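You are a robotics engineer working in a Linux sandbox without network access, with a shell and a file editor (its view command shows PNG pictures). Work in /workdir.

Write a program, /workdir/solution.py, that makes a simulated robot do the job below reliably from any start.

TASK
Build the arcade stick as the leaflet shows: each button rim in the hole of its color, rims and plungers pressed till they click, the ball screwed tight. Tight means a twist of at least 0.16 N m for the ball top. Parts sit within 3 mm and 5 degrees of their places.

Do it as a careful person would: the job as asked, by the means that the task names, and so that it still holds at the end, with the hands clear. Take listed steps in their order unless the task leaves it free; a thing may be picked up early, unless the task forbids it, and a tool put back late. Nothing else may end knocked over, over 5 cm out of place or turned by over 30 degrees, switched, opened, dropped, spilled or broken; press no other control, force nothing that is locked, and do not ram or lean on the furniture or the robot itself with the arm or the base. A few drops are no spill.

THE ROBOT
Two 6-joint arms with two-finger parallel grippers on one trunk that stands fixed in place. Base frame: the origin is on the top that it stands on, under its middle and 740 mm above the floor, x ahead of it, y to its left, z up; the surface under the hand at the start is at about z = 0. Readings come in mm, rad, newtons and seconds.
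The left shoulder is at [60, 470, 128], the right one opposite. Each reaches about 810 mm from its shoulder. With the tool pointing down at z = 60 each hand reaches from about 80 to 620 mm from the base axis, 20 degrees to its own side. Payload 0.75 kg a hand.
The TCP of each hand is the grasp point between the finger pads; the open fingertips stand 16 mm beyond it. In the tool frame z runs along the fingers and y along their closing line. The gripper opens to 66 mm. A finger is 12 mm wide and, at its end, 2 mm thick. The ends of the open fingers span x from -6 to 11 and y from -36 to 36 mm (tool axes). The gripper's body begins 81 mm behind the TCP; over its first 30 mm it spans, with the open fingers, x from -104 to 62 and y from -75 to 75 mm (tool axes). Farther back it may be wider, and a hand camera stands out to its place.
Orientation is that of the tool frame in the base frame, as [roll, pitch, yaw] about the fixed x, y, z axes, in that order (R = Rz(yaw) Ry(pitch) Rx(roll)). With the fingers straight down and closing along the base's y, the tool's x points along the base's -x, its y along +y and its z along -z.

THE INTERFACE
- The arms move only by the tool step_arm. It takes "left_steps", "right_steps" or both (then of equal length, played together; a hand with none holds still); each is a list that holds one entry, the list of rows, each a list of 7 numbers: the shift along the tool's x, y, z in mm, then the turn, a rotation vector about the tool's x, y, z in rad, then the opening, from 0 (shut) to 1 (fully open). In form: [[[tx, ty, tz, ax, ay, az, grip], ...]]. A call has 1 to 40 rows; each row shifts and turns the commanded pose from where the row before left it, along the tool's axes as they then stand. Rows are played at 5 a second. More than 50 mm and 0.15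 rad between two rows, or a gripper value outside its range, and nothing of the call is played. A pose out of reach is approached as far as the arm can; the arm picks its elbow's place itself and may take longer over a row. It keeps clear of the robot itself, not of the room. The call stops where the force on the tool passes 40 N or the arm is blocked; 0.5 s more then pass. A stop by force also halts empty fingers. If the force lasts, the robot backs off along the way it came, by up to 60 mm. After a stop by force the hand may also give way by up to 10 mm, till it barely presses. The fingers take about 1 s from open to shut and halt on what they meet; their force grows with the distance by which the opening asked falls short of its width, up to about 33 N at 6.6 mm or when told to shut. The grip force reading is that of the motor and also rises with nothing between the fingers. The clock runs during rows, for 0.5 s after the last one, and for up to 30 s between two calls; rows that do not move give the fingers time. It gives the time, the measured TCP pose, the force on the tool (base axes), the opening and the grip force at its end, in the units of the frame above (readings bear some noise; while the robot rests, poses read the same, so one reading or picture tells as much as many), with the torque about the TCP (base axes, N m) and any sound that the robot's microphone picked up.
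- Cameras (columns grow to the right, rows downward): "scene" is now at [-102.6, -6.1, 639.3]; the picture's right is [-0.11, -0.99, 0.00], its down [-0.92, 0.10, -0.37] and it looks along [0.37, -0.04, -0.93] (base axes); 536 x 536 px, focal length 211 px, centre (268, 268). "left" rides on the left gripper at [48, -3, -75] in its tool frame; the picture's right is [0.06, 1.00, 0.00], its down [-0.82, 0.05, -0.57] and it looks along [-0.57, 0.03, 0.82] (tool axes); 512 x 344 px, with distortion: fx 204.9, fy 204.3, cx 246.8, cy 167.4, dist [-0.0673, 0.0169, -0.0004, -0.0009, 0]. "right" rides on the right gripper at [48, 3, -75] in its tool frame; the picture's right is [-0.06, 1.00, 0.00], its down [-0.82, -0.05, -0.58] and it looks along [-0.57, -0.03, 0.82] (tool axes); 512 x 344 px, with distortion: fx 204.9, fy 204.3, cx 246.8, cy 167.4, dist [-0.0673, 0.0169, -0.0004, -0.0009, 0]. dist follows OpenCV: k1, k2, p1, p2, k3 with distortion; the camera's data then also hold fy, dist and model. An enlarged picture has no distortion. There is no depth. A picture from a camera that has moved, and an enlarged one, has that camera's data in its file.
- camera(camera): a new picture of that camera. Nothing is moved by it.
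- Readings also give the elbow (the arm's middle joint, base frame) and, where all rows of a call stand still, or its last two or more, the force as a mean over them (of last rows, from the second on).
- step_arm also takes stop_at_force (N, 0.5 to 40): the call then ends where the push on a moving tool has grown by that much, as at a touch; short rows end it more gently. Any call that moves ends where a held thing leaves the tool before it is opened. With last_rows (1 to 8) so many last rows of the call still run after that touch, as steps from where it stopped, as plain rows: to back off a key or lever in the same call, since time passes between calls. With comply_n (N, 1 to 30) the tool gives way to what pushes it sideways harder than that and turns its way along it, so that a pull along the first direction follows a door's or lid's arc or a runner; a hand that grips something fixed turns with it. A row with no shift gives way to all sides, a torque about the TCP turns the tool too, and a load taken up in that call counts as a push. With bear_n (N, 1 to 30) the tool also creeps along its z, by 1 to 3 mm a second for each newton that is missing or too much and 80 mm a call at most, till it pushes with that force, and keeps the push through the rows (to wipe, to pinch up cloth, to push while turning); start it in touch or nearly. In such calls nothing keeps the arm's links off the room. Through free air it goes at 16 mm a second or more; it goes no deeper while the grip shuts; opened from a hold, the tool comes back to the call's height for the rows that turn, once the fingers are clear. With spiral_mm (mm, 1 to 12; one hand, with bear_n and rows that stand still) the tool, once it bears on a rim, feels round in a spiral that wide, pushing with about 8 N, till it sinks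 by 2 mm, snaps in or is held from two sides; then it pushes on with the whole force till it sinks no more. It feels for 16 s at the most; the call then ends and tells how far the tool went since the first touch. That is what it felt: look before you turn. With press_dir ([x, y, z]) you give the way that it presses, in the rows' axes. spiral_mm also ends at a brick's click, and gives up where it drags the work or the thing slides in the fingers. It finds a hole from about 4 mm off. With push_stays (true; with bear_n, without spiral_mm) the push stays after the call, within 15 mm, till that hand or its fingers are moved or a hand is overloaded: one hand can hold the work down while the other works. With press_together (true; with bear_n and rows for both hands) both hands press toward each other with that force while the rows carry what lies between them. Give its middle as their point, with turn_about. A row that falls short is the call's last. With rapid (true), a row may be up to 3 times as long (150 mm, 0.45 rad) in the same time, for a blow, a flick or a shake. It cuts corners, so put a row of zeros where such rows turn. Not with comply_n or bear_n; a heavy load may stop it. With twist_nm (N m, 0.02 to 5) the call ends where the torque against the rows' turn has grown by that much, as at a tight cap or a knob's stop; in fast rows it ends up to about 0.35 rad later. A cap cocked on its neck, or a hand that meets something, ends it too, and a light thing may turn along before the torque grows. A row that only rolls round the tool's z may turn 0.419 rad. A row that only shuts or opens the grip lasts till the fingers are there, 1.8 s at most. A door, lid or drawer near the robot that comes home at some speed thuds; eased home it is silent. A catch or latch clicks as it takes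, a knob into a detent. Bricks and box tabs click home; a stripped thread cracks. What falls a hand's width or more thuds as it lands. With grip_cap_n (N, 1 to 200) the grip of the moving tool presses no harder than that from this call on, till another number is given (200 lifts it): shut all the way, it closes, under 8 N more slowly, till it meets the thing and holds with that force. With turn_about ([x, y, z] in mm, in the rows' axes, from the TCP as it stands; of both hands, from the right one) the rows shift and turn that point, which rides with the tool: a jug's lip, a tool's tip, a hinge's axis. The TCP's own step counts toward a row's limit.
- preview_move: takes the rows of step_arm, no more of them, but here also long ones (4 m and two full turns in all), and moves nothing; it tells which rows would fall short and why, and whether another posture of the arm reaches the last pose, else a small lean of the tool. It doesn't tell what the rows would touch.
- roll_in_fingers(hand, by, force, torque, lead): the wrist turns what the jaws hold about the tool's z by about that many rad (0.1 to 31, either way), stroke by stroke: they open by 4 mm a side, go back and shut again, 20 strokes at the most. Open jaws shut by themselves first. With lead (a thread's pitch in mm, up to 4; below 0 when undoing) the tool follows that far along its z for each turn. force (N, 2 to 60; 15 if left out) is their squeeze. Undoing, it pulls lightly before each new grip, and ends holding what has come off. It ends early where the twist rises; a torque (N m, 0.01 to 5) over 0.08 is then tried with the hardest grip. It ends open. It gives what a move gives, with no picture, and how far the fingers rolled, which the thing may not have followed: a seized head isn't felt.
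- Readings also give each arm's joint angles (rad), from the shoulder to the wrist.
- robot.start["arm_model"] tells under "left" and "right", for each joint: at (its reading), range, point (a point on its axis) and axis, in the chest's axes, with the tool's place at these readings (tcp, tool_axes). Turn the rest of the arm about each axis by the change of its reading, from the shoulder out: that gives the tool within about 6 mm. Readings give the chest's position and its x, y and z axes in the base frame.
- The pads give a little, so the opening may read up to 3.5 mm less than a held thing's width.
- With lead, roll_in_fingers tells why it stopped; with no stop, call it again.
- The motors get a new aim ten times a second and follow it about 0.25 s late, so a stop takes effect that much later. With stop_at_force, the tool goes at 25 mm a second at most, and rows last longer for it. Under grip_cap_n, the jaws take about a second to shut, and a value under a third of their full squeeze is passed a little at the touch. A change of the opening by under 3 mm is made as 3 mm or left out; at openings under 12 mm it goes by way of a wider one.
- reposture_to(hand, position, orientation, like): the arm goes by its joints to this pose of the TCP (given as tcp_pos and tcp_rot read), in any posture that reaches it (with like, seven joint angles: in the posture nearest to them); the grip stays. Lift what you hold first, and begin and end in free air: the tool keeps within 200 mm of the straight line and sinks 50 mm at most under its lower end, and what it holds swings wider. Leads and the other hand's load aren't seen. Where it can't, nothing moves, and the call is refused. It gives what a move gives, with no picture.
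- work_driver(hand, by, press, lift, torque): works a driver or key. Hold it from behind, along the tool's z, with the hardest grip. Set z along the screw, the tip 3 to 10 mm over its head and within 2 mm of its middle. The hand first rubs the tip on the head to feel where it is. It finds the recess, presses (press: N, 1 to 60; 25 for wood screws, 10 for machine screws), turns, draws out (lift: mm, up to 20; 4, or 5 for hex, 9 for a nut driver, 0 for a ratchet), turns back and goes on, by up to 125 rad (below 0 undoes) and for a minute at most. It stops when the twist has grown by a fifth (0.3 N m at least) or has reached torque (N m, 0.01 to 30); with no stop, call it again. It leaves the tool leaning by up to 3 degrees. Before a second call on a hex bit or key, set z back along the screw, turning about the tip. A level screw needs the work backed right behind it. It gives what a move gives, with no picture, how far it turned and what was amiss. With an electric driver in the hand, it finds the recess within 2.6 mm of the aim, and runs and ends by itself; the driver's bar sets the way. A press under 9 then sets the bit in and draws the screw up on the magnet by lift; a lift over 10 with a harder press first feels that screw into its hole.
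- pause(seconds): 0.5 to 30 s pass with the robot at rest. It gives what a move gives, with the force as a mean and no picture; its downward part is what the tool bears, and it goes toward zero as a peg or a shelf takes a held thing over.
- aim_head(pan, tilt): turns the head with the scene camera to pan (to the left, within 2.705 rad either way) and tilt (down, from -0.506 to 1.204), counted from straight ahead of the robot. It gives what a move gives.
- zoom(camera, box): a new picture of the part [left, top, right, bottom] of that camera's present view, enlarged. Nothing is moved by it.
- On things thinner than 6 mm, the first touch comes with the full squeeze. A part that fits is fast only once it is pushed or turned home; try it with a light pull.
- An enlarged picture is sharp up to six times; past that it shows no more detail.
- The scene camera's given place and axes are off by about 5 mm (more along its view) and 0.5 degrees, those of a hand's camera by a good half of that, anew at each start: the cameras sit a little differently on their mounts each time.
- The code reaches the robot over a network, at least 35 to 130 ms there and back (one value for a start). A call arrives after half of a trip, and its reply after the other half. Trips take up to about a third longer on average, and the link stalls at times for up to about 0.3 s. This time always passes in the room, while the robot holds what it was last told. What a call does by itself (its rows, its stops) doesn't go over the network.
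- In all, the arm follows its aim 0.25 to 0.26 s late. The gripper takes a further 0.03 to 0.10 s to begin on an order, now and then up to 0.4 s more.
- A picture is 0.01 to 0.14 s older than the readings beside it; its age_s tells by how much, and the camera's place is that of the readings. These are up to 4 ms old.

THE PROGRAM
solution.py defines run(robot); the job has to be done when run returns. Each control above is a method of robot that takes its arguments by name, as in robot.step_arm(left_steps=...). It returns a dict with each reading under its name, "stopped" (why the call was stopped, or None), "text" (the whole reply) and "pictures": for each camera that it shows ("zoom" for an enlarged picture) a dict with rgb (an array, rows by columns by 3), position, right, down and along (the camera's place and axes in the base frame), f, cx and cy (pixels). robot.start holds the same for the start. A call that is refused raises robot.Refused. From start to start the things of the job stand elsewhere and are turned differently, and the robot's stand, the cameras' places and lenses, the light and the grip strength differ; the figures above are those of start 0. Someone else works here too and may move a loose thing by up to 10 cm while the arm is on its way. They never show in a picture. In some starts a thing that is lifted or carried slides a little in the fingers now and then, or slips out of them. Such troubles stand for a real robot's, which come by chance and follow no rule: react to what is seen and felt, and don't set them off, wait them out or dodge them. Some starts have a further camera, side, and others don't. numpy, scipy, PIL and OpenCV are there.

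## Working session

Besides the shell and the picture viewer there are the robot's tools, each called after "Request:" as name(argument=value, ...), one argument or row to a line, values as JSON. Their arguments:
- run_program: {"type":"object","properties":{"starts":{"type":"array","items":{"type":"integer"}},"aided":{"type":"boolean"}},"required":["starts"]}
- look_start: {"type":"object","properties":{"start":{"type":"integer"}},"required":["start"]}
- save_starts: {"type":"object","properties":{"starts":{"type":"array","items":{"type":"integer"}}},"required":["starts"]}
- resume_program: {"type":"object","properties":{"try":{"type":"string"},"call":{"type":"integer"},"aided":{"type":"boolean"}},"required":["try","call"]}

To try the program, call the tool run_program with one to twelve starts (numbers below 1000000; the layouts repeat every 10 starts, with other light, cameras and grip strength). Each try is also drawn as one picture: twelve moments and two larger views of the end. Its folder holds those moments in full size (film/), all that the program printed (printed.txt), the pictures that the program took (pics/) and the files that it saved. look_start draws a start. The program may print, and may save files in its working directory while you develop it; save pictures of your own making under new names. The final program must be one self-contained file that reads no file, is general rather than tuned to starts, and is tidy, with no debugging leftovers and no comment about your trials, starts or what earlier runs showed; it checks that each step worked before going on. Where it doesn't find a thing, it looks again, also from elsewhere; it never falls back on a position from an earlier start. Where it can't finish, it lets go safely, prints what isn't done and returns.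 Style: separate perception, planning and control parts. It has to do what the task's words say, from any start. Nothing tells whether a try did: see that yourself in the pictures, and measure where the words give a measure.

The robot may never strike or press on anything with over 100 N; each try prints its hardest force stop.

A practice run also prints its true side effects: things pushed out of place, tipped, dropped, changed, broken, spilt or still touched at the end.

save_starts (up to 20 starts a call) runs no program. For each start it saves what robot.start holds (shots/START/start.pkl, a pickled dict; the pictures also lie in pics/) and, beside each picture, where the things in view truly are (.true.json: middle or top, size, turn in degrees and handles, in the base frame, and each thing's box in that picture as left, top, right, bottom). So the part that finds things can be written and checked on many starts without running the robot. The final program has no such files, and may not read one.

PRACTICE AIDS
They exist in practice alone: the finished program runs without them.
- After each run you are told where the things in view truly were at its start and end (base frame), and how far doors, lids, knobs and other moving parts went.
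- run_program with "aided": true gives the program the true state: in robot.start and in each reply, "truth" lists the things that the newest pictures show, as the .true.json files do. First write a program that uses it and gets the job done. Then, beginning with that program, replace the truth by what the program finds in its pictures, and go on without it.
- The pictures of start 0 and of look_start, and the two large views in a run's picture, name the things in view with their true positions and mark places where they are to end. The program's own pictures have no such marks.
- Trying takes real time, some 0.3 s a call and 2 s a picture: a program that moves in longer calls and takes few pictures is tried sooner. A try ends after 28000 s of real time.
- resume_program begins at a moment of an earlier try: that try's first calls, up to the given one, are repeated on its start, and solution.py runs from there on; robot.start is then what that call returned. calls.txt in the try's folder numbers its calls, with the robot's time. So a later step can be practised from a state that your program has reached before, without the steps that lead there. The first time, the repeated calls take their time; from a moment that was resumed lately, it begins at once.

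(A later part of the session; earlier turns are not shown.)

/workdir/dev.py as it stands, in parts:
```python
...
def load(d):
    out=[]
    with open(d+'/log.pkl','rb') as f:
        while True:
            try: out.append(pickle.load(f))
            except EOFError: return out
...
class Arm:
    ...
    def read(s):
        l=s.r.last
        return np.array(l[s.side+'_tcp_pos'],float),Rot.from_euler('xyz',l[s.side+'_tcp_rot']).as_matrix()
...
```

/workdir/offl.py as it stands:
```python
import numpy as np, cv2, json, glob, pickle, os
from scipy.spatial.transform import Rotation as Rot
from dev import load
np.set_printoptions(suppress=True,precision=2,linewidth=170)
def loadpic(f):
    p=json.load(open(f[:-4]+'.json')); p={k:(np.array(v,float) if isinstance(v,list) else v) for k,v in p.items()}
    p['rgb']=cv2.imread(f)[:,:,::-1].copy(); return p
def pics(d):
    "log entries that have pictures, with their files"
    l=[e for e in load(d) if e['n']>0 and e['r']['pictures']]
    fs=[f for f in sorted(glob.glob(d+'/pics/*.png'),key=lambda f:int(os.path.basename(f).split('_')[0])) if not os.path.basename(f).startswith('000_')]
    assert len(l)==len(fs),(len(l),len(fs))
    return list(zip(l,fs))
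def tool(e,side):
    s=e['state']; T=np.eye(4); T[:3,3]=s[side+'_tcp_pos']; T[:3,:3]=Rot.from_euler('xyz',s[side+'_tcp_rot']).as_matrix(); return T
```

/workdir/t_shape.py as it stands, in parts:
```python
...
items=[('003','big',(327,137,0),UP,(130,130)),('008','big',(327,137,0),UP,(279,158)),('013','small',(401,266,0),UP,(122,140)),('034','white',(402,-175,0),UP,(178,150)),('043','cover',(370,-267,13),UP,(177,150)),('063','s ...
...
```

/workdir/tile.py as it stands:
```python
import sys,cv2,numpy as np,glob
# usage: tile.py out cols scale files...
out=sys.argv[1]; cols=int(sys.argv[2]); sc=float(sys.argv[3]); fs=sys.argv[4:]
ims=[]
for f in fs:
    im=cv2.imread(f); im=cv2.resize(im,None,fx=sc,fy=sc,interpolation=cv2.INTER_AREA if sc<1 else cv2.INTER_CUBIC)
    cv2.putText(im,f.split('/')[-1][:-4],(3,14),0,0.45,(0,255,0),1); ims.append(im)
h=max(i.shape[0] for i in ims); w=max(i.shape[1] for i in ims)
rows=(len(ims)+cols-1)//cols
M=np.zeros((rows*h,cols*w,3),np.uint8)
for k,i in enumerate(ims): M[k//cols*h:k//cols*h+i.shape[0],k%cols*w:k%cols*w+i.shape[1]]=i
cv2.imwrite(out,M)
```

View /workdir/start0/pics/000_scene.png

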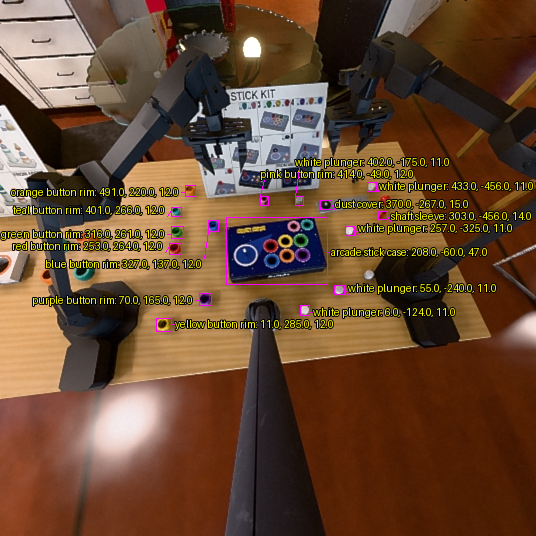

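View /workdir/a.png

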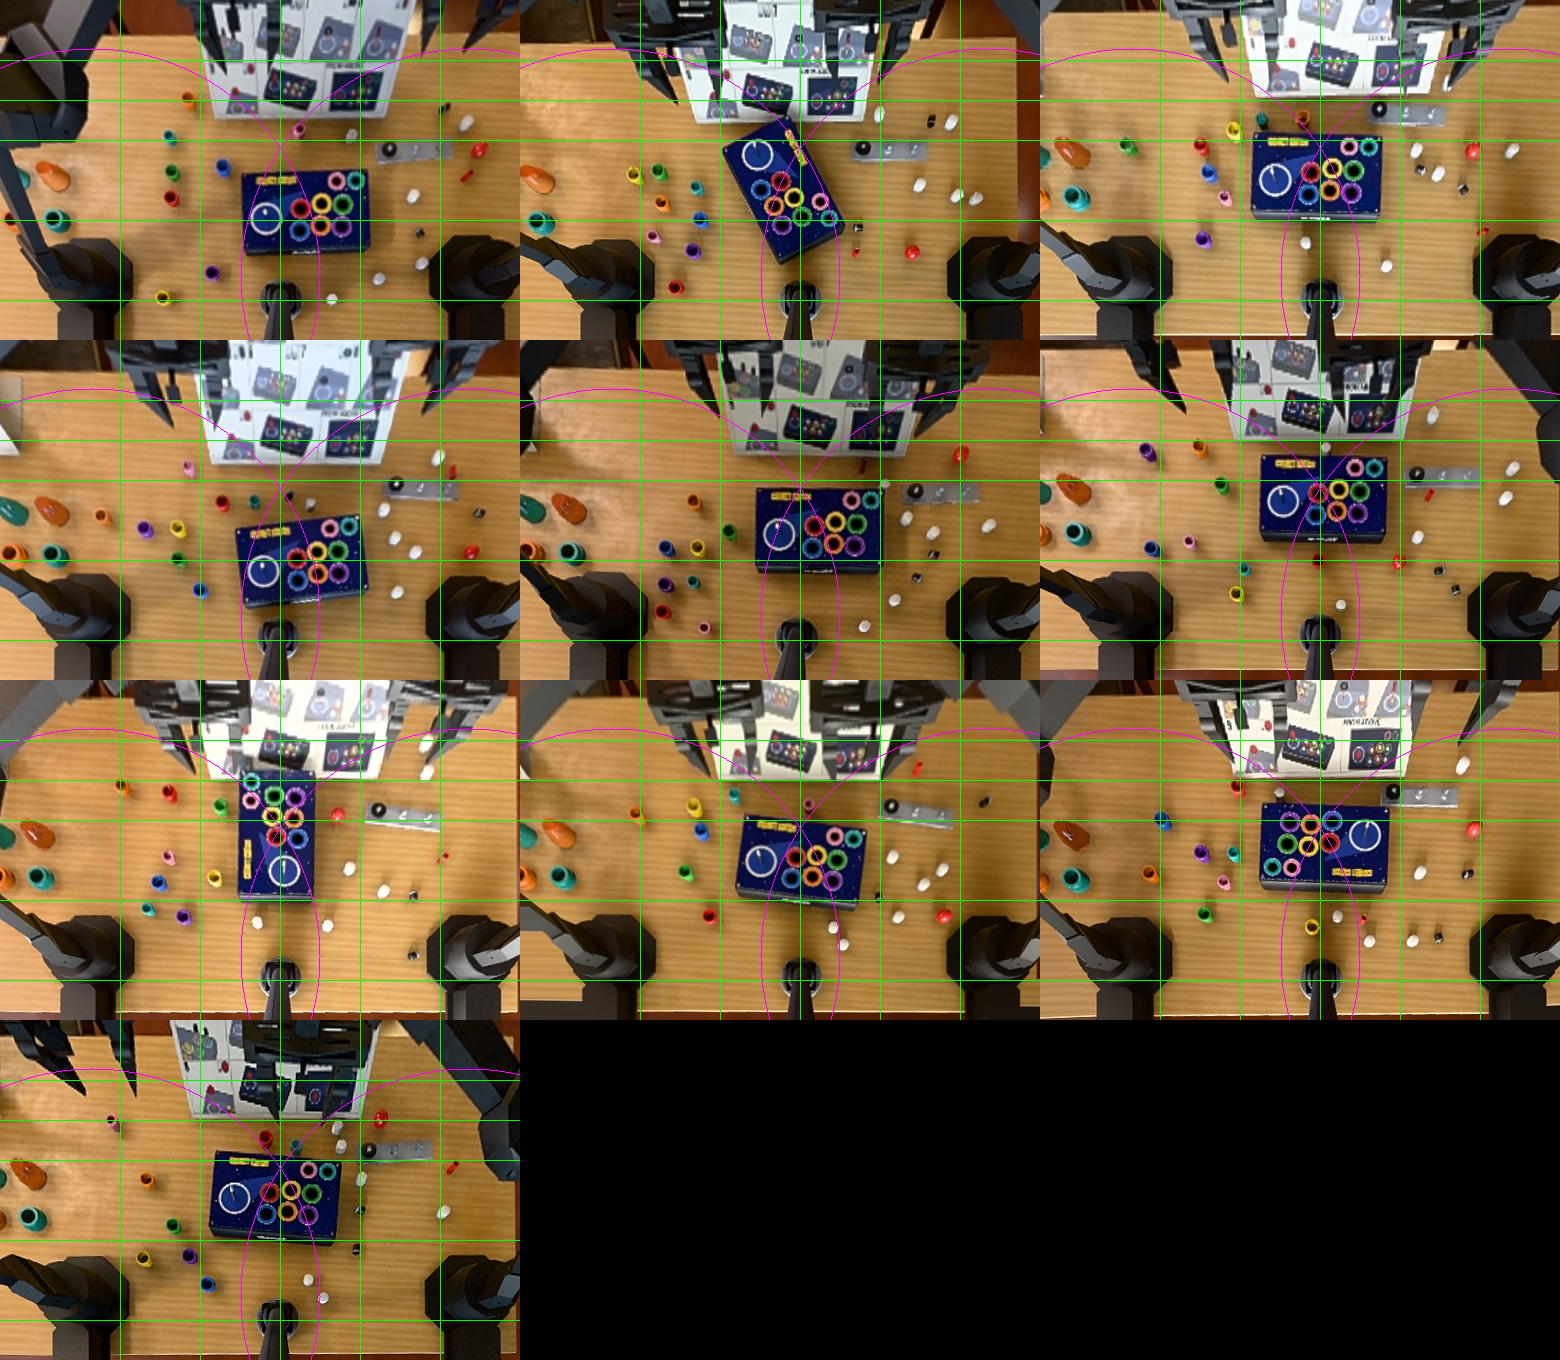

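```bash
cd /workdir && python -c "
import pickle,json,numpy as np
d=pickle.load(open('shots/0/start.pkl','rb'))
print(d.keys()); print(json.dumps(d['arm_model'],default=lambda a:np.round(a,3).tolist())[:2500])
print({k:v for k,v in d['pictures']['left'].items() if k!='rgb'})
print(open('shots/0/pics/000_scene.true.json').read()[:1500])
"; cat runs/008_start4/out.txt | cut -c1-260 | head -70; python t_shape.py; cp a.png c.png
```

```text
dict_keys(['stopped', 'text', 'time', 'left_tcp_pos', 'left_tcp_rot', 'left_ft_force', 'left_ft_torque', 'left_gripper_width', 'left_grip_force', 'left_joint angles', 'left_elbow', 'right_tcp_pos', 'right_tcp_rot', 'right_ft_force', 'right_ft_torque', 'right_gripper_width', 'right_grip_force', 'right_joint angles', 'right_elbow', 'chest position', 'chest axes', 'head pan, tilt', 'pictures', 'arm_model'])
{"left": {"at": [0.96674, 0.67876, 0.0, 0.53547, 0.00017, 1.94185, 0.96464], "range": [[-3.05433, 3.05433], [-1.81514, 1.22173], [0.0, 0.0], [0.03491, 3.10669], [-3.05433, 3.05433], [-1.8326, 2.19911], [-3.05433, 3.05433]], "point": [[60.0, 470.0, -48.0], [60.0, 470.0, 0.0], [60.0, 470.0, 0.0], [193.3, 276.8, 196.2], [299.8, 122.6, 266.0], [353.0, 45.5, 300.9], [352.1, 46.7, 196.1]], "axis": [[0.0, 0.0, -1.0], [0.823, 0.568, 0.0], [0.0, 0.0, 0.0], [0.823, 0.568, 0.0], [-0.5323, 0.7712, -0.3491], [0.8231, 0.568, -0.0002], [0.0083, -0.0117, 0.9999]], "slides": [false, false, false, false, false, false, false], "tcp": [351.4, 47.8, 101.2], "tool_axes": [[-1.0, 0.0014, 0.0075], [0.0014, 0.9999, 0.0117], [-0.0075, 0.0117, -0.9999]]}, "right": {"at": [0.55083, 0.07016, 0.0, 1.47498, 0.00157, 1.6078, 0.54594], "range": [[-3.05433, 3.05433], [-1.81514, 1.22173], [0.0, 0.0], [0.03491, 3.10669], [-3.05433, 3.05433], [-1.8326, 2.19911], [-3.05433,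 3.05433]], "point": [[60.0, -470.0, -48.0], [60.0, -470.0, 0.0], [60.0, -470.0, 0.0], [128.6, -427.9, 295.1], [298.9, -323.3, 300.3], [384.1, -270.9, 302.8], [383.0, -271.4, 198.1]], "axis": [[0.0, 0.0, 1.0], [-0.5233, 0.8521, 0.0], [0.0, 0.0, 0.0], [-0.5233, 0.8521, 0.0], [0.8518, 0.5232, 0.0257], [-0.5234, 0.8521, 0.0016], [-0.0105, -0.0046, -0.9999]], "slides": [false, false, false, false, false, false, false], "tcp": [382.1, -271.9, 103.1], "tool_axes": [[-0.9999, -0.004, 0.0098], [-0.0041, 1.0, -0.0046], [-0.0097, -0.0046, -0.9999]]}}
{'position': array([304.6,  44. , 304.1]), 'right': array([-0.0583,  0.9982,  0.0116]), 'down': array([0.8205, 0.0412, 0.5703]), 'along': array([ 0.5687,  0.0427, -0.8214]), 'f': 204.9, 'cx': 246.8, 'cy': 167.4, 'fy': 204.3, 'dist': array([-0.0673,  0.0169, -0.0004, -0.0009,  0.    ]), 'model': 'radial', 'age_s': 0.045}
{"time_s": 0.0, "things": [{"name": "arcade stick case", "centre": [208.0, -60.0, 47.0], "size": [298.0, 182.0, 94.0], "yaw": -89.0, "tilt": 0, "foot_top_z": [0.0, 94.0], "box": [226, 217, 327, 284]}, {"name": "dust cover", "centre": [370.0, -267.0, 15.0], "size": [38.0, 36.0, 4.0], "yaw": -86.0, "tilt": 0, "foot_top_z": [13.0, 17.0], "box": [320, 200, 331, 209]}, {"name": "shaft sleeve", "centre": [303.0, -456.0, 14.0], "size": [15.0, 15.0, 28.0], "yaw": -64.0, "tilt": 0, "foot_top_z": [0.0, 28.0], "box": [378, 211, 387, 219]}, {"name": "red button rim", "centre": [253.0, 264.0, 12.0], "size": [35.0, 33.0, 24.0], "yaw": -81.0, "tilt": 0, "foot_top_z": [0.0, 24.0], "box": [169, 243, 181, 254]}, {"name": "yellow button rim", "centre": [11.0, 285.0, 12.0], "size": [35.0, 33.0, 24.0], "yaw": 122.0, "tilt": 0, "foot_top_z": [0.0, 24.0], "box": [156, 318, 171, 331]}, {"name": "green button rim", "centre": [316.0, 261.0, 12.0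], "size": [35.0, 33.0, 24.0], "yaw": -148.0, "tilt": 0, "foot_top_z": [0.0, 24.0], "box": [171, 226, 183, 238]}, {"name": "blue button rim", "centre": [327.0, 137.0, 12.0], "size": [35.0, 33.0, 24.0], "yaw": -165.0, "tilt": 0, "foot_top_z": [0.0, 24.0], "box": [208, 220, 218, 231]}, {"name": "orange button rim", "centre": [491.0, 220.0, 12.0], "size": [35.0, 33.0, 24.0], "yaw": 63.0, "tilt": 0, "foot_top_z": [0.0, 24.0], "box": [185, 185, 195, 196]}, {"name": "purple button rim", "centre": [70.0, 165.0, 12.0], "size": [35.0, 33.0, 24.0], "yaw": -130.0, "tilt":
1 left cmd [380. 380. 150.] err [ 0.2 -2.8 -3.1] [-0.38  0.84  0.2 ] F [13.2, -4.1, 2.6] w 66.1  
2 left cmd [380. 380. 150.] err [ 0.5 -1.3 -3.2] [-0.54  0.7   0.2 ] F [11.6, -4.3, 2.3] w 66.1  
4 left cmd [380. 380. 150.] err [ 0.1 -1.3 -3.4] [-0.52  0.76  0.2 ] F [8.8, -2.3, -0.4] w 33.0  
6 left cmd [380. 380. 150.] err [ 0.  -1.4 -3.5] [-0.56  0.83  0.26] F [8.8, -3.2, 0.1] w 17.1  
8 left cmd [380. 380. 150.] err [ 0.  -1.5 -3.5] [-0.57  0.78 -0.2 ] F [3.3, -1.7, -3.8] w 0.0  
10 left cmd [380. 380. 150.] err [ 0.1 -0.7 -3.3] [-0.53  0.71 -0.32] F [5.0, -1.3, -1.1] w 66.1  
13 left cmd [380. 380. 150.] err [-0.1 -0.9 -3.2] [-0.61  0.67 -0.09] F [5.4, -2.8, -1.1] w 0.0  
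14 left cmd [380. 380.  45.] err [ 1.5 -1.5  7.1] [-0.98 -0.54  0.08] F [1.9, -0.2, 5.8] w 0.0  
15 left cmd [380. 380.   5.] err [ 2.1 -1.9 11.2] [-0.98 -0.54  0.19] F [-2.1, 0.7, -1.4] w 0.0 stopped in row 8 (left hand): the force on the tool changed by as much as was asked; the commanded pose now lies on the row's line, as far along as the tool got sto
time: 14.0
left_tcp_pos: [382.1, 378.1, 16.2]
left_tcp_rot: [-3.128, 0.014, 2.845]
left_ft_force: [-2.1, 0.7, -1.4]
left_ft_torque: [-0.21, -0.43, 0.02]
left_gripper_width: 0.0
left_grip_force: 24.1
left_joint angles: [0.271, 0.162, 0.0, 2.131, 0.017, 0.834, -0.04]
left_elbow: [164.0, 441.1, 413.9]
right_tcp_pos: [312.4, -166.1, 231.2]
right_tcp_rot: [-3.134, -0.009, 3.14]
right_ft_force: [-1.3, 0.3, 0.0]
right_ft_torque: [-0.01, -0.06, -0.04]
right_gripper_width: 66.1
right_grip_force: 0.1
right_joint angles: [0.876, 0.129, 0.0, 1.4, 0.002, 1.625, 0.876]
right_elbow: [121.9, -394.9, 418.1]
left joints allow a turn about the tool's z of: [2.967, -2.967]
chest position: [-0.0, -0.1, 128.2]
chest axes: [[1.0, 0.0, 0.0], [0.0, 1.0, 0.0], [0.0, 0.0, 1.0]]
head pan, tilt: [-0.058, 1.134]
stopped in row 8 (left hand): the force on the tool changed by as much as was asked; the commanded pose now lies on the row's line, as far along as the tool got
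16 left cmd [380. 380.   5.] err [ 1.4 -2.  11.3] [-0.8  -0.35  0.19] F [4.8, -0.1, -0.2] w 0.0  
17 left cmd [380. 380.  35.] err [-4.6 -0.1  1.2] [-0.53  1.12  0.2 ] F [-1.1, 2.2, -8.9] w 0.0  
18 left cmd [380. 380.  20.] err [ 1.8 -2.  16.5] [-1.01 -0.83  0.19] F [3.1, 0.4, 5.7] w 0.0  
19 left cmd [380. 380.  20.] err [ 2.  -2.3 -4. ] [-0.99 -0.77  0.07] F [-0.7, 0.9, 7.4] w 0.0  
20 left cmd [380. 380.  20.] err [ 2.  -2.3 -4. ] [-0.99 -0.77  0.07] F [-0.3, 1.5, 7.5] w 0.0  
21 left cmd [380. 380.  20.] err [ 1.8 -3.5 -3.5] [-0.88 -1.17  0.07] F [-0.1, -0.8, 2.0] w 0.0 stopped in row 4 (left hand): the force on the tool passed its limit at 53 N (the readings are from after the stop); the commanded pose is now the measured one stop
23 left cmd [380. 380.  20.] err [ 1.8 -3.4 -3.4] [-0.88 -1.17  0.07] F [-0.2, 0.4, 2.0] w 0.0  stops so far: 1, the hardest at 53 N
24 left cmd [380. 380.  50.] err [ -2.4  -0.9 -13.7] [-0.58  0.18  0.2 ] F [-1.7, -0.8, -8.8] w 0.0  stops so far: 1, the hardest at 53 N
25 left cmd [380. 380.  35.] err [ 3.9 -2.6  1.7] [-1.09 -1.88  0.19] F [1.1, -1.1, 5.9] w 0.0  stops so far: 1, the hardest at 53 N
time: 24.3
left_tcp_pos: [374.2, 382.2, 46.1]
left_tcp_rot: [-3.142, -0.038, 2.847]
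left_ft_force: [-0.4, 1.3, -9.0]
left_ft_torque: [-0.16, -0.29, 0.02]
left_gripper_width: 0.0
left_grip_force: 0.1
left_joint angles: [0.272, 0.103, 0.0, 2.087, 0.0, 0.99, -0.023]
left_elbow: [146.9, 445.9, 419.9]
right_tcp_pos: [312.5, -166.1, 231.1]
right_tcp_rot: [-3.134, -0.009, 3.14]
right_ft_force: [-0.2, 0.3, -0.5]
right_ft_torque: [-0.05, -0.03, -0.01]
right_gripper_width: 66.1
right_grip_force: 0.0
right_joint angles: [0.876, 0.129, 0.0, 1.4, 0.002, 1.625, 0.876]
right_elbow: [121.9, -394.9, 418.1]
chest position: [-0.0, -0.1, 128.2]
chest axes: [[1.0, 0.0, 0.0], [0.0, 1.0, 0.0], [0.0, 0.0, 1.0]]
head pan, tilt: [-0.058, 1.134]
stops so far: 1, the hardest at 53 N
27 left cmd [380. 380.  60.] err [ -5.8   2.2 -13.4] [0.64 2.2  0.2 ] F [0.0, 0.7, -9.9] w 0.0  stops so far: 1, the hardest at 53 N
28 left cmd [380. 380.  30.] err [-0.2  0.4  0.1] [0.02 0.17 0.31] F [2.4, -0.4, 5.9] w 0.0  stops so far: 1, the hardest at 53 N
29 left cmd [380. 380.  20.] err [-0.4  0.6  0.3] [0.02 0.17 0.31] F [2.7, -1.0, 6.4] w 0.0  stops so far: 1, the hardest at 53 N
30 left cmd [380. 380.  15.] err [-0.2  0.1  1.1] [0.   0.12 0.31] F [3.5, -0.5, 12.4] w 0.0  stops so far: 1, the hardest at 53 N
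31 left cmd [380. 380.  10.] err [-0.2  0.1  5.9] [ 0.02 -0.01  0.31] F [-1.4, -0.4, 26.5] w 0.0  stops so far: 1, the hardest at 53 N
32 left cmd [380. 380.   5.] err [-0.3  0.1 11.1] [ 0.15 -0.22  0.31] F [1.5, 0.0, 4.8] w 0.0 stopped in row 3 (left hand): the force on the tool passed its limit at 45 N (the readings are from after the stop); the commanded pose is now the measured one stops 
34 left cmd [380. 380.   0.] err [-0.3  0.1 16.1] [ 0.11 -0.33  0.31] F [0.1, 0.9, 15.5] w 0.0  stops so far: 2, the hardest at 53 N
35 left cmd [380. 380.  -5.] err [-0.3  0.1 21. ] [ 0.08 -0.44  0.31] F [-7.5, 1.6, 28.7] w 0.0  stops so far: 2, the hardest at 53 N
36 left cmd [380. 380. -10.] err [-0.3  0.1 26.2] [ 0.05 -0.55  0.31] F [-3.2, 1.0, 0.2] w 0.0 stopped in row 3 (left hand): the force on the tool passed its limit at 50 N (the readings are from after the stop); the commanded pose is now the measured one stops
003 big [302.64 129.67  -0.98] [-0.01  0.02  1.  ] 0.7
008 big [326.7  144.71   8.32] [-0.04 -0.05  1.  ] 0.93
013 small [378.87 249.94  -0.2 ] [-0.    0.01  1.  ] 0.98
034 white [ 403.72 -191.99    1.71] [ 0.02 -0.03  1.  ] 0.77
043 cover [ 369.97 -283.85   13.04] [ 0.03 -0.02  1.  ] 0.99
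063 sleeve [ 291.55 -454.55    1.05] [-0.06 -0.05  1.  ] 0.71
053 ball [ 348.13 -488.57    3.72] [-0.03 -0.    1.  ] 0.46
077 black [ 466.72 -391.57    5.43] [ 0.44 -0.9  -0.08] 0.71
082 black [ 171.13 -335.82    7.45] [-0.9  -0.44 -0.07] 0.88
```

View /workdir/c.png

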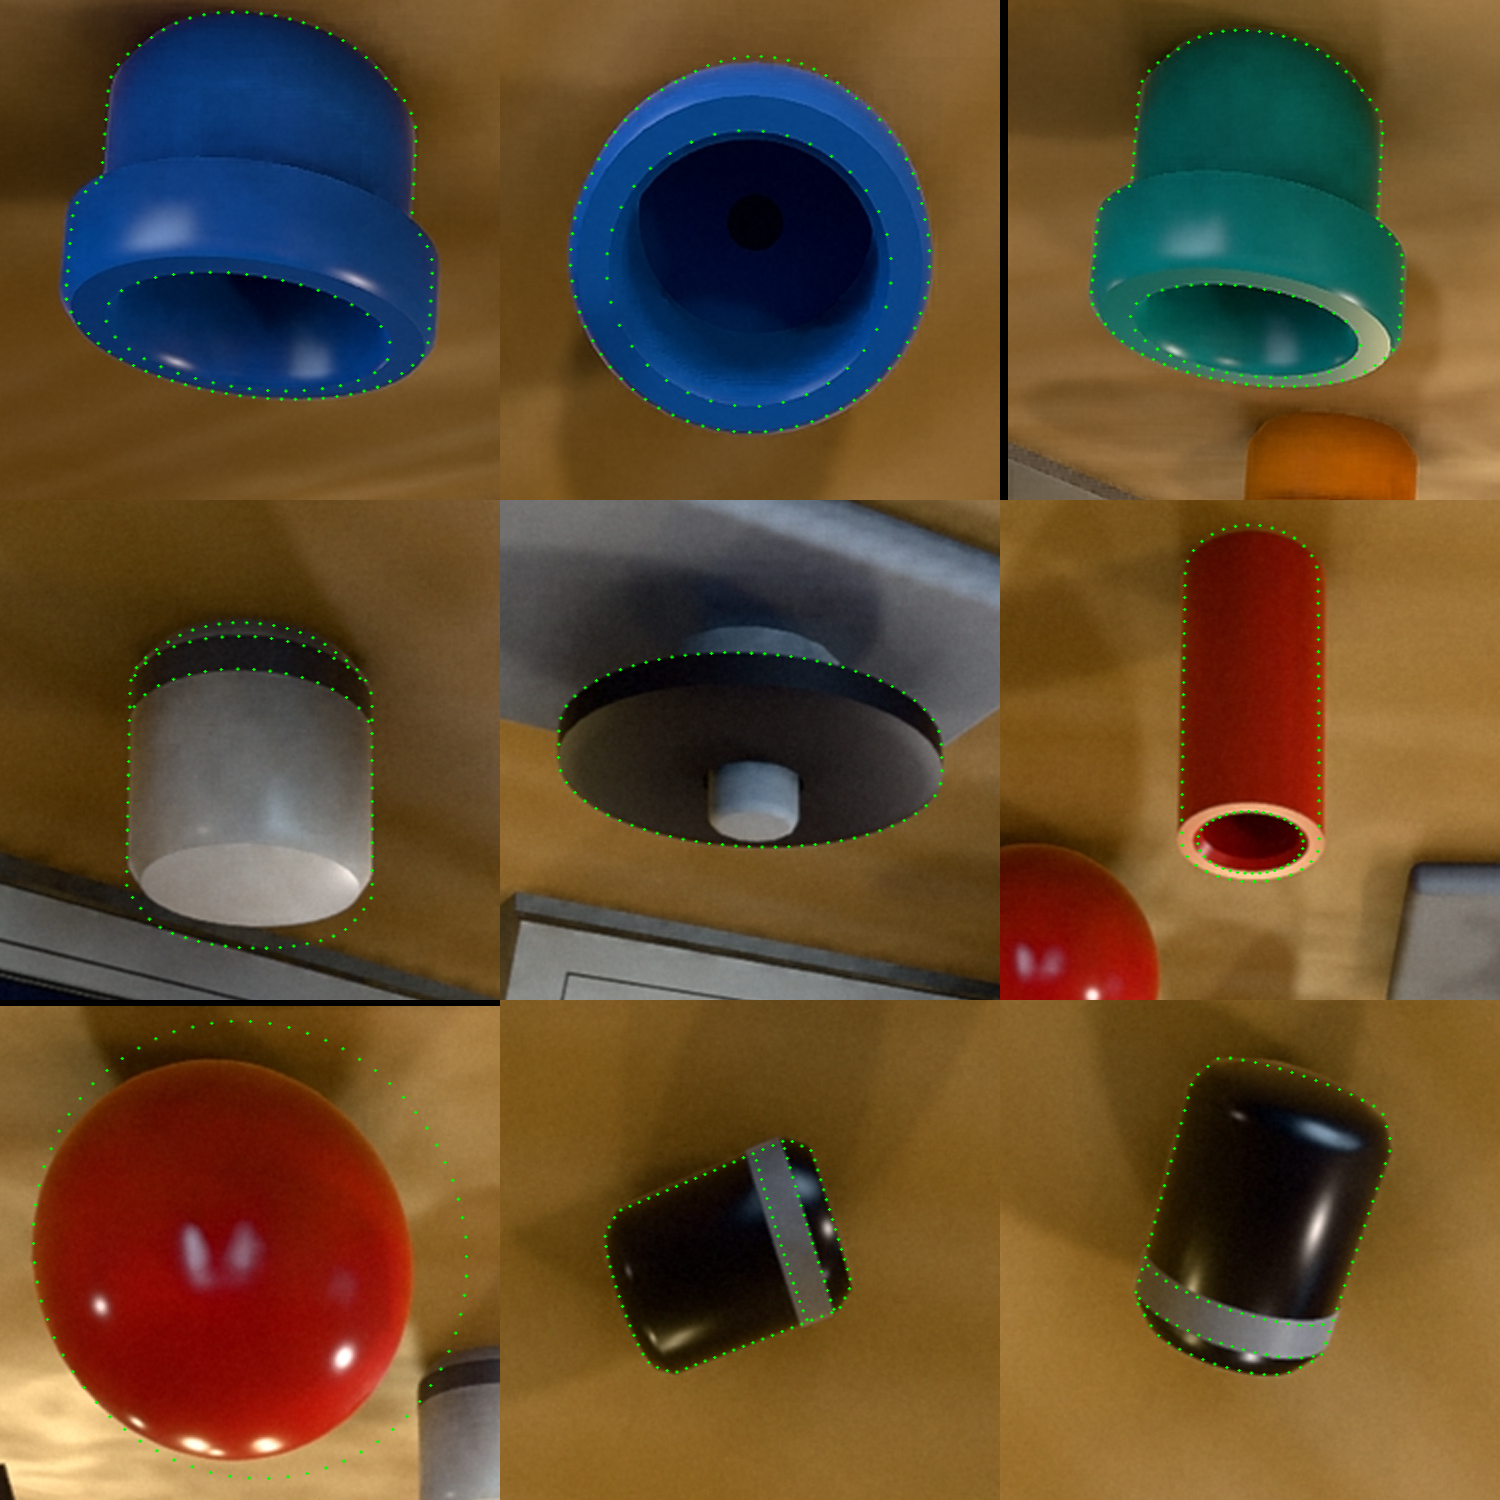

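```bash
cd /workdir && cat t_fing.py t_cal.py; ls runs/007_start2/pics runs/008_start4/pics; python tile.py b.png 3 1 runs/008_start4/pics/00[1-9]_zoom.png runs/008_start4/pics/01[0-2]_zoom.png
```

```text
from core import *
from offl import *
d='runs/008_start4'
P=pics(d)
def corners(v):
    g=v.rgb.max(2); m=(cv2.GaussianBlur(g,(0,0),.7)<85).astype(np.uint8)
    cs=[c for c in cv2.findContours(m,cv2.RETR_EXTERNAL,cv2.CHAIN_APPROX_NONE)[0] if len(c)>200]
    return [cv2.approxPolyDP(c,1.3,True)[:,0]+.5 for c in sorted(cs,key=lambda c:c[:,0,0].mean())]
for e,f in P[:3]+P[4:6]:
    v=View(loadpic(f)); v.camera=inverse(tool(e,'left'))@v.camera; w=e['state']['left_gripper_width']
    print(w,v.camera[:3,3],v.camera[:3,:3].T.round(4).tolist())
    v.camera[:3,3]+=[-.3,-2.7,-2.6]; v.camera[:3,:3]=turn(np.radians([-.2,.1,0]))@v.camera[:3,:3]
    for c in corners(v):
        c=c[c[:,1]<344]; r=v.rays(c); s=np.sign(r[np.argmin(c[:,1]),1]+v.camera[1,3]/100)
        Q=v.camera[:3,3]+r*((16-v.camera[2,3])/r[:,2:]); Q2=v.camera[:3,3]+r*((s*w/2-v.camera[1,3])/r[:,1:2])
        for a,b,b2 in zip(c,Q,Q2): print('   ',a,b,b2)
from core import *
from offl import *
out={}
for s,(x,y,yaw) in {2:(286,12,-92),4:(255,-50,-90),15:(325,-8,-91)}.items():
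    d=f'runs/007_start{s}'; case=pose([x,y,50],turn(UP*np.radians(yaw))); out[s]=[]
    for e,f in pics(d):
        side=e['kw']['camera']; v=View(loadpic(f)); cam0=v.camera.copy()
        c,sc=search_case(v,(x,y),60,np.radians(yaw+np.arange(-10,11,2)))
        c2,n=fit_case(v,c,15,0.08,slacks=(6,5,4,3,2,1.5,1,1))
        true=case@inverse(c2)@cam0; T=tool(e,side); Tt=true@inverse(cam0)@T
        df=difference(Tt,T); q=np.array(e['state'][side+'_joint angles'])
        if s==2: print(e['n'],side,round(sc,1),n,T[:3,3],q[[0,6]],df[:3],np.degrees(df[3:]))
        out[s].append(dict(side=side,n=n,T=T,q=q,cam0=cam0,true=true,F=e['state'][side+'_ft_force'],M=e['state'][side+'_ft_torque'],dist=np.linalg.norm(cam0[:3,3]-apply(case,[30,0,0]))))
pickle.dump(out,open('cal.pkl','wb'))
runs/007_start2/pics:
000_left.json
000_left.png
000_right.json
000_right.png
000_scene.json
000_scene.png
000_side.json
000_side.png
006_zoom.json
006_zoom.png
008_zoom.json
008_zoom.png
011_zoom.json
011_zoom.png
013_zoom.json
013_zoom.png
015_zoom.json
015_zoom.png
018_zoom.json
018_zoom.png
020_zoom.json
020_zoom.png
023_zoom.json
023_zoom.png
025_zoom.json
025_zoom.png
027_zoom.json
027_zoom.png
029_zoom.json
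029_zoom.png
032_zoom.json
032_zoom.png
034_zoom.json
034_zoom.png
037_zoom.json
037_zoom.png
039_zoom.json
039_zoom.png
041_zoom.json
041_zoom.png
044_zoom.json
044_zoom.png
046_zoom.json
046_zoom.png
050_zoom.json
050_zoom.png
052_zoom.json
052_zoom.png
054_zoom.json
054_zoom.png
056_zoom.json
056_zoom.png
059_zoom.json
059_zoom.png
061_zoom.json
061_zoom.png
063_zoom.json
063_zoom.png
066_zoom.json
066_zoom.png
068_zoom.json
068_zoom.png
070_zoom.json
070_zoom.png
073_zoom.json
073_zoom.png
075_zoom.json
075_zoom.png
077_zoom.json
077_zoom.png
080_zoom.json
080_zoom.png
082_zoom.json
082_zoom.png
085_zoom.json
085_zoom.png
087_zoom.json
087_zoom.png
089_zoom.json
089_zoom.png
093_right.json
093_right.png
094_zoom.json
094_zoom.png

runs/008_start4/pics:
000_left.json
000_left.png
000_right.json
000_right.png
000_scene.json
000_scene.png
000_side.json
000_side.png
003_zoom.json
003_zoom.png
005_zoom.json
005_zoom.png
008_zoom.json
008_zoom.png
010_zoom.json
010_zoom.png
012_zoom.json
012_zoom.png
013_zoom.json
013_zoom.png
025_zoom.json
025_zoom.png
038_zoom.json
038_zoom.png
044_zoom.json
044_zoom.png
```

```bash
cd /workdir && python -c "
from offl import *
for d in ('runs/006_start0','runs/007_start2','runs/008_start4','runs/005_start0'):
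  try:
    for e,f in pics(d)[:7]:
        p=loadpic(f); print(d[-10:],e['kw'],p['rgb'].shape,p['f'],p['cx'],p['cy'],p.get('fy'),p['along'], list(e['r'].keys()))
  except Exception as x: print(d,x)
" | cut -c1-250
python - <<'E'
import json,glob
for s in range(10):
    T={}
    for f in glob.glob(f'/workdir/shots/{s}/pics/*.true.json')+glob.glob(f'/workdir/shots/{s+10}/pics/*.true.json'):
        for t in json.load(open(f))['things']: T[(t['name'],tuple(t['centre']))]=t
    print(s,[(t['name'][:12],t['centre'],t['size'],t['tilt'],t['yaw']) for t in T.values() if any(k in t['name'] for k in ('ball','black','leaflet','peg'))])
E
```

```text
006_start0 {'camera': 'left', 'box': [173, 45, 325, 147]} (346, 512, 3) 666.7 247.9 412.1 None [ 0.65 -0.75 -0.09] ['stopped', 'text', '3.25 times; it has an f, cx and cy of its own', 'pictures']
006_start0 {'camera': 'left', 'box': [164, 54, 330, 165]} (346, 512, 3) 613.7 254.9 351.8 None [ 0.4  -0.44 -0.81] ['stopped', 'text', '3.00 times; it has an f, cx and cy of its own', 'pictures']
006_start0 {'camera': 'left', 'box': [174, 44, 327, 146]} (346, 512, 3) 664.4 242.9 414.8 None [ 0.87 -0.48 -0.09] ['stopped', 'text', '3.24 times; it has an f, cx and cy of its own', 'pictures']
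006_start0 {'camera': 'left', 'box': [135, 64, 367, 220]} (346, 512, 3) 436.4 245.7 229.5 None [ 0.52 -0.28 -0.81] ['stopped', 'text', '2.13 times; it has an f, cx and cy of its own', 'pictures']
006_start0 {'camera': 'left', 'box': [165, 116, 323, 222]} (346, 512, 3) 654.1 264.8 167.3 None [ 0.32 -0.94 -0.09] ['stopped', 'text', '3.19 times; it has an f, cx and cy of its own', 'pictures']
006_start0 {'camera': 'left', 'box': [133, 69, 363, 223]} (346, 512, 3) 441.0 252.5 221.0 None [ 0.21 -0.55 -0.81] ['stopped', 'text', '2.15 times; it has an f, cx and cy of its own', 'pictures']
006_start0 {'camera': 'right', 'box': [172, 48, 325, 151]} (346, 512, 3) 661.7 249.7 398.6 None [ 0.77  0.63 -0.09] ['stopped', 'text', '3.23 times; it has an f, cx and cy of its own', 'pictures']
007_start2 {'camera': 'left', 'box': [204, 249, 339, 339]} (346, 512, 3) 716.1 163.4 -289.8 None [-0.08 -0.58 -0.81] ['stopped', 'text', '3.49 times; it has an f, cx and cy of its own', 'pictures']
007_start2 {'camera': 'left', 'box': [238, 242, 389, 344]} (346, 512, 3) 623.1 38.4 -229.9 None [-0.13 -0.45 -0.88] ['stopped', 'text', '3.04 times; it has an f, cx and cy of its own', 'pictures']
007_start2 {'camera': 'left', 'box': [99, 246, 236, 338]} (346, 512, 3) 691.1 539.1 -268.8 None [ 0.04 -0.58 -0.81] ['stopped', 'text', '3.37 times; it has an f, cx and cy of its own', 'pictures']
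007_start2 {'camera': 'left', 'box': [154, 238, 281, 323]} (346, 512, 3) 769.7 371.1 -268.8 None [-0.1  -0.64 -0.77] ['stopped', 'text', '3.76 times; it has an f, cx and cy of its own', 'pictures']
007_start2 {'camera': 'left', 'box': [95, 256, 223, 342]} (346, 512, 3) 733.4 587.9 -322.7 None [-0.08 -0.59 -0.81] ['stopped', 'text', '3.58 times; it has an f, cx and cy of its own', 'pictures']
007_start2 {'camera': 'left', 'box': [95, 247, 239, 344]} (346, 512, 3) 654.6 526.5 -258.0 None [-0.11 -0.45 -0.88] ['stopped', 'text', '3.19 times; it has an f, cx and cy of its own', 'pictures']
007_start2 {'camera': 'left', 'box': [218, 209, 385, 320]} (346, 512, 3) 588.0 88.1 -120.4 None [-0.36 -0.46 -0.81] ['stopped', 'text', '2.87 times; it has an f, cx and cy of its own', 'pictures']
008_start4 {'camera': 'left', 'box': [150, 60, 350, 194]} (346, 512, 3) 507.9 247.0 277.1 None [ 0.55 -0.14 -0.82] ['stopped', 'text', '2.48 times; it has an f, cx and cy of its own', 'pictures']
008_start4 {'camera': 'left', 'box': [150, 60, 350, 194]} (346, 512, 3) 507.9 247.0 277.1 None [ 0.55 -0.14 -0.83] ['stopped', 'text', '2.48 times; it has an f, cx and cy of its own', 'pictures']
008_start4 {'camera': 'left', 'box': [150, 60, 350, 194]} (346, 512, 3) 507.9 247.0 277.1 None [ 0.55 -0.14 -0.83] ['stopped', 'text', '2.48 times; it has an f, cx and cy of its own', 'pictures']
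008_start4 {'camera': 'left', 'box': [150, 60, 350, 194]} (346, 512, 3) 507.9 247.0 277.1 None [ 0.55 -0.15 -0.82] ['stopped', 'text', '2.48 times; it has an f, cx and cy of its own', 'pictures']
008_start4 {'camera': 'left', 'box': [130, 95, 216, 153]} (346, 512, 3) 1176.9 689.1 428.5 None [ 0.55 -0.14 -0.82] ['stopped', 'text', '5.74 times; it has an f, cx and cy of its own', 'pictures']
008_start4 {'camera': 'left', 'box': [280, 95, 366, 153]} (346, 512, 3) 1169.8 -190.0 427.7 None [ 0.55 -0.14 -0.82] ['stopped', 'text', '5.71 times; it has an f, cx and cy of its own', 'pictures']
008_start4 {'camera': 'left', 'box': [150, 60, 350, 194]} (346, 512, 3) 507.9 247.0 277.1 None [ 0.57 -0.15 -0.81] ['stopped', 'text', '2.48 times; it has an f, cx and cy of its own', 'pictures']
005_start0 {'camera': 'scene'} (536, 536, 3) 211.3 268.0 268.0 None [ 0.66  0.24 -0.72] ['stopped', 'text', 'taken', 'pictures']
005_start0 {'camera': 'scene', 'box': [197, 201, 337, 341]} (536, 536, 3) 809.1 271.8 256.5 None [ 0.66  0.24 -0.72] ['stopped', 'text', '3.83 times; it has an f, cx and cy of its own', 'pictures']
005_start0 {'camera': 'scene', 'box': [197, 201, 337, 341]} (536, 536, 3) 809.1 271.8 256.5 None [ 0.66  0.24 -0.72] ['stopped', 'text', '3.83 times; it has an f, cx and cy of its own', 'pictures']
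005_start0 {'camera': 'scene', 'box': [237, 260, 297, 320]} (536, 536, 3) 1887.9 276.9 71.5 None [ 0.66  0.24 -0.72] ['stopped', 'text', '8.93 times; it has an f, cx and cy of its own', 'pictures']
005_start0 {'camera': 'scene', 'box': [237, 260, 297, 320]} (536, 536, 3) 1887.9 276.9 71.5 None [ 0.66  0.24 -0.72] ['stopped', 'text', '8.93 times; it has an f, cx and cy of its own', 'pictures']
005_start0 {'camera': 'left'} (344, 512, 3) 204.9 246.8 167.4 204.3 [ 0.57  0.04 -0.82] ['stopped', 'text', 'taken', 'pictures']
005_start0 {'camera': 'left', 'box': [170, 50, 330, 160]} (346, 512, 3) 620.7 245.2 368.0 None [ 0.57  0.04 -0.82] ['stopped', 'text', '3.03 times; it has an f, cx and cy of its own', 'pictures']
0 []
1 []
2 []
3 []
4 []
5 []
6 [('ball top', [405.0, -142.0, 16.0], [34.0, 34.0, 32.0], 0, -112.0), ('peg block', [411.0, -311.0, 11.0], [190.0, 48.0, 21.0], 0, -98.0)]
7 []
8 []
9 []
```

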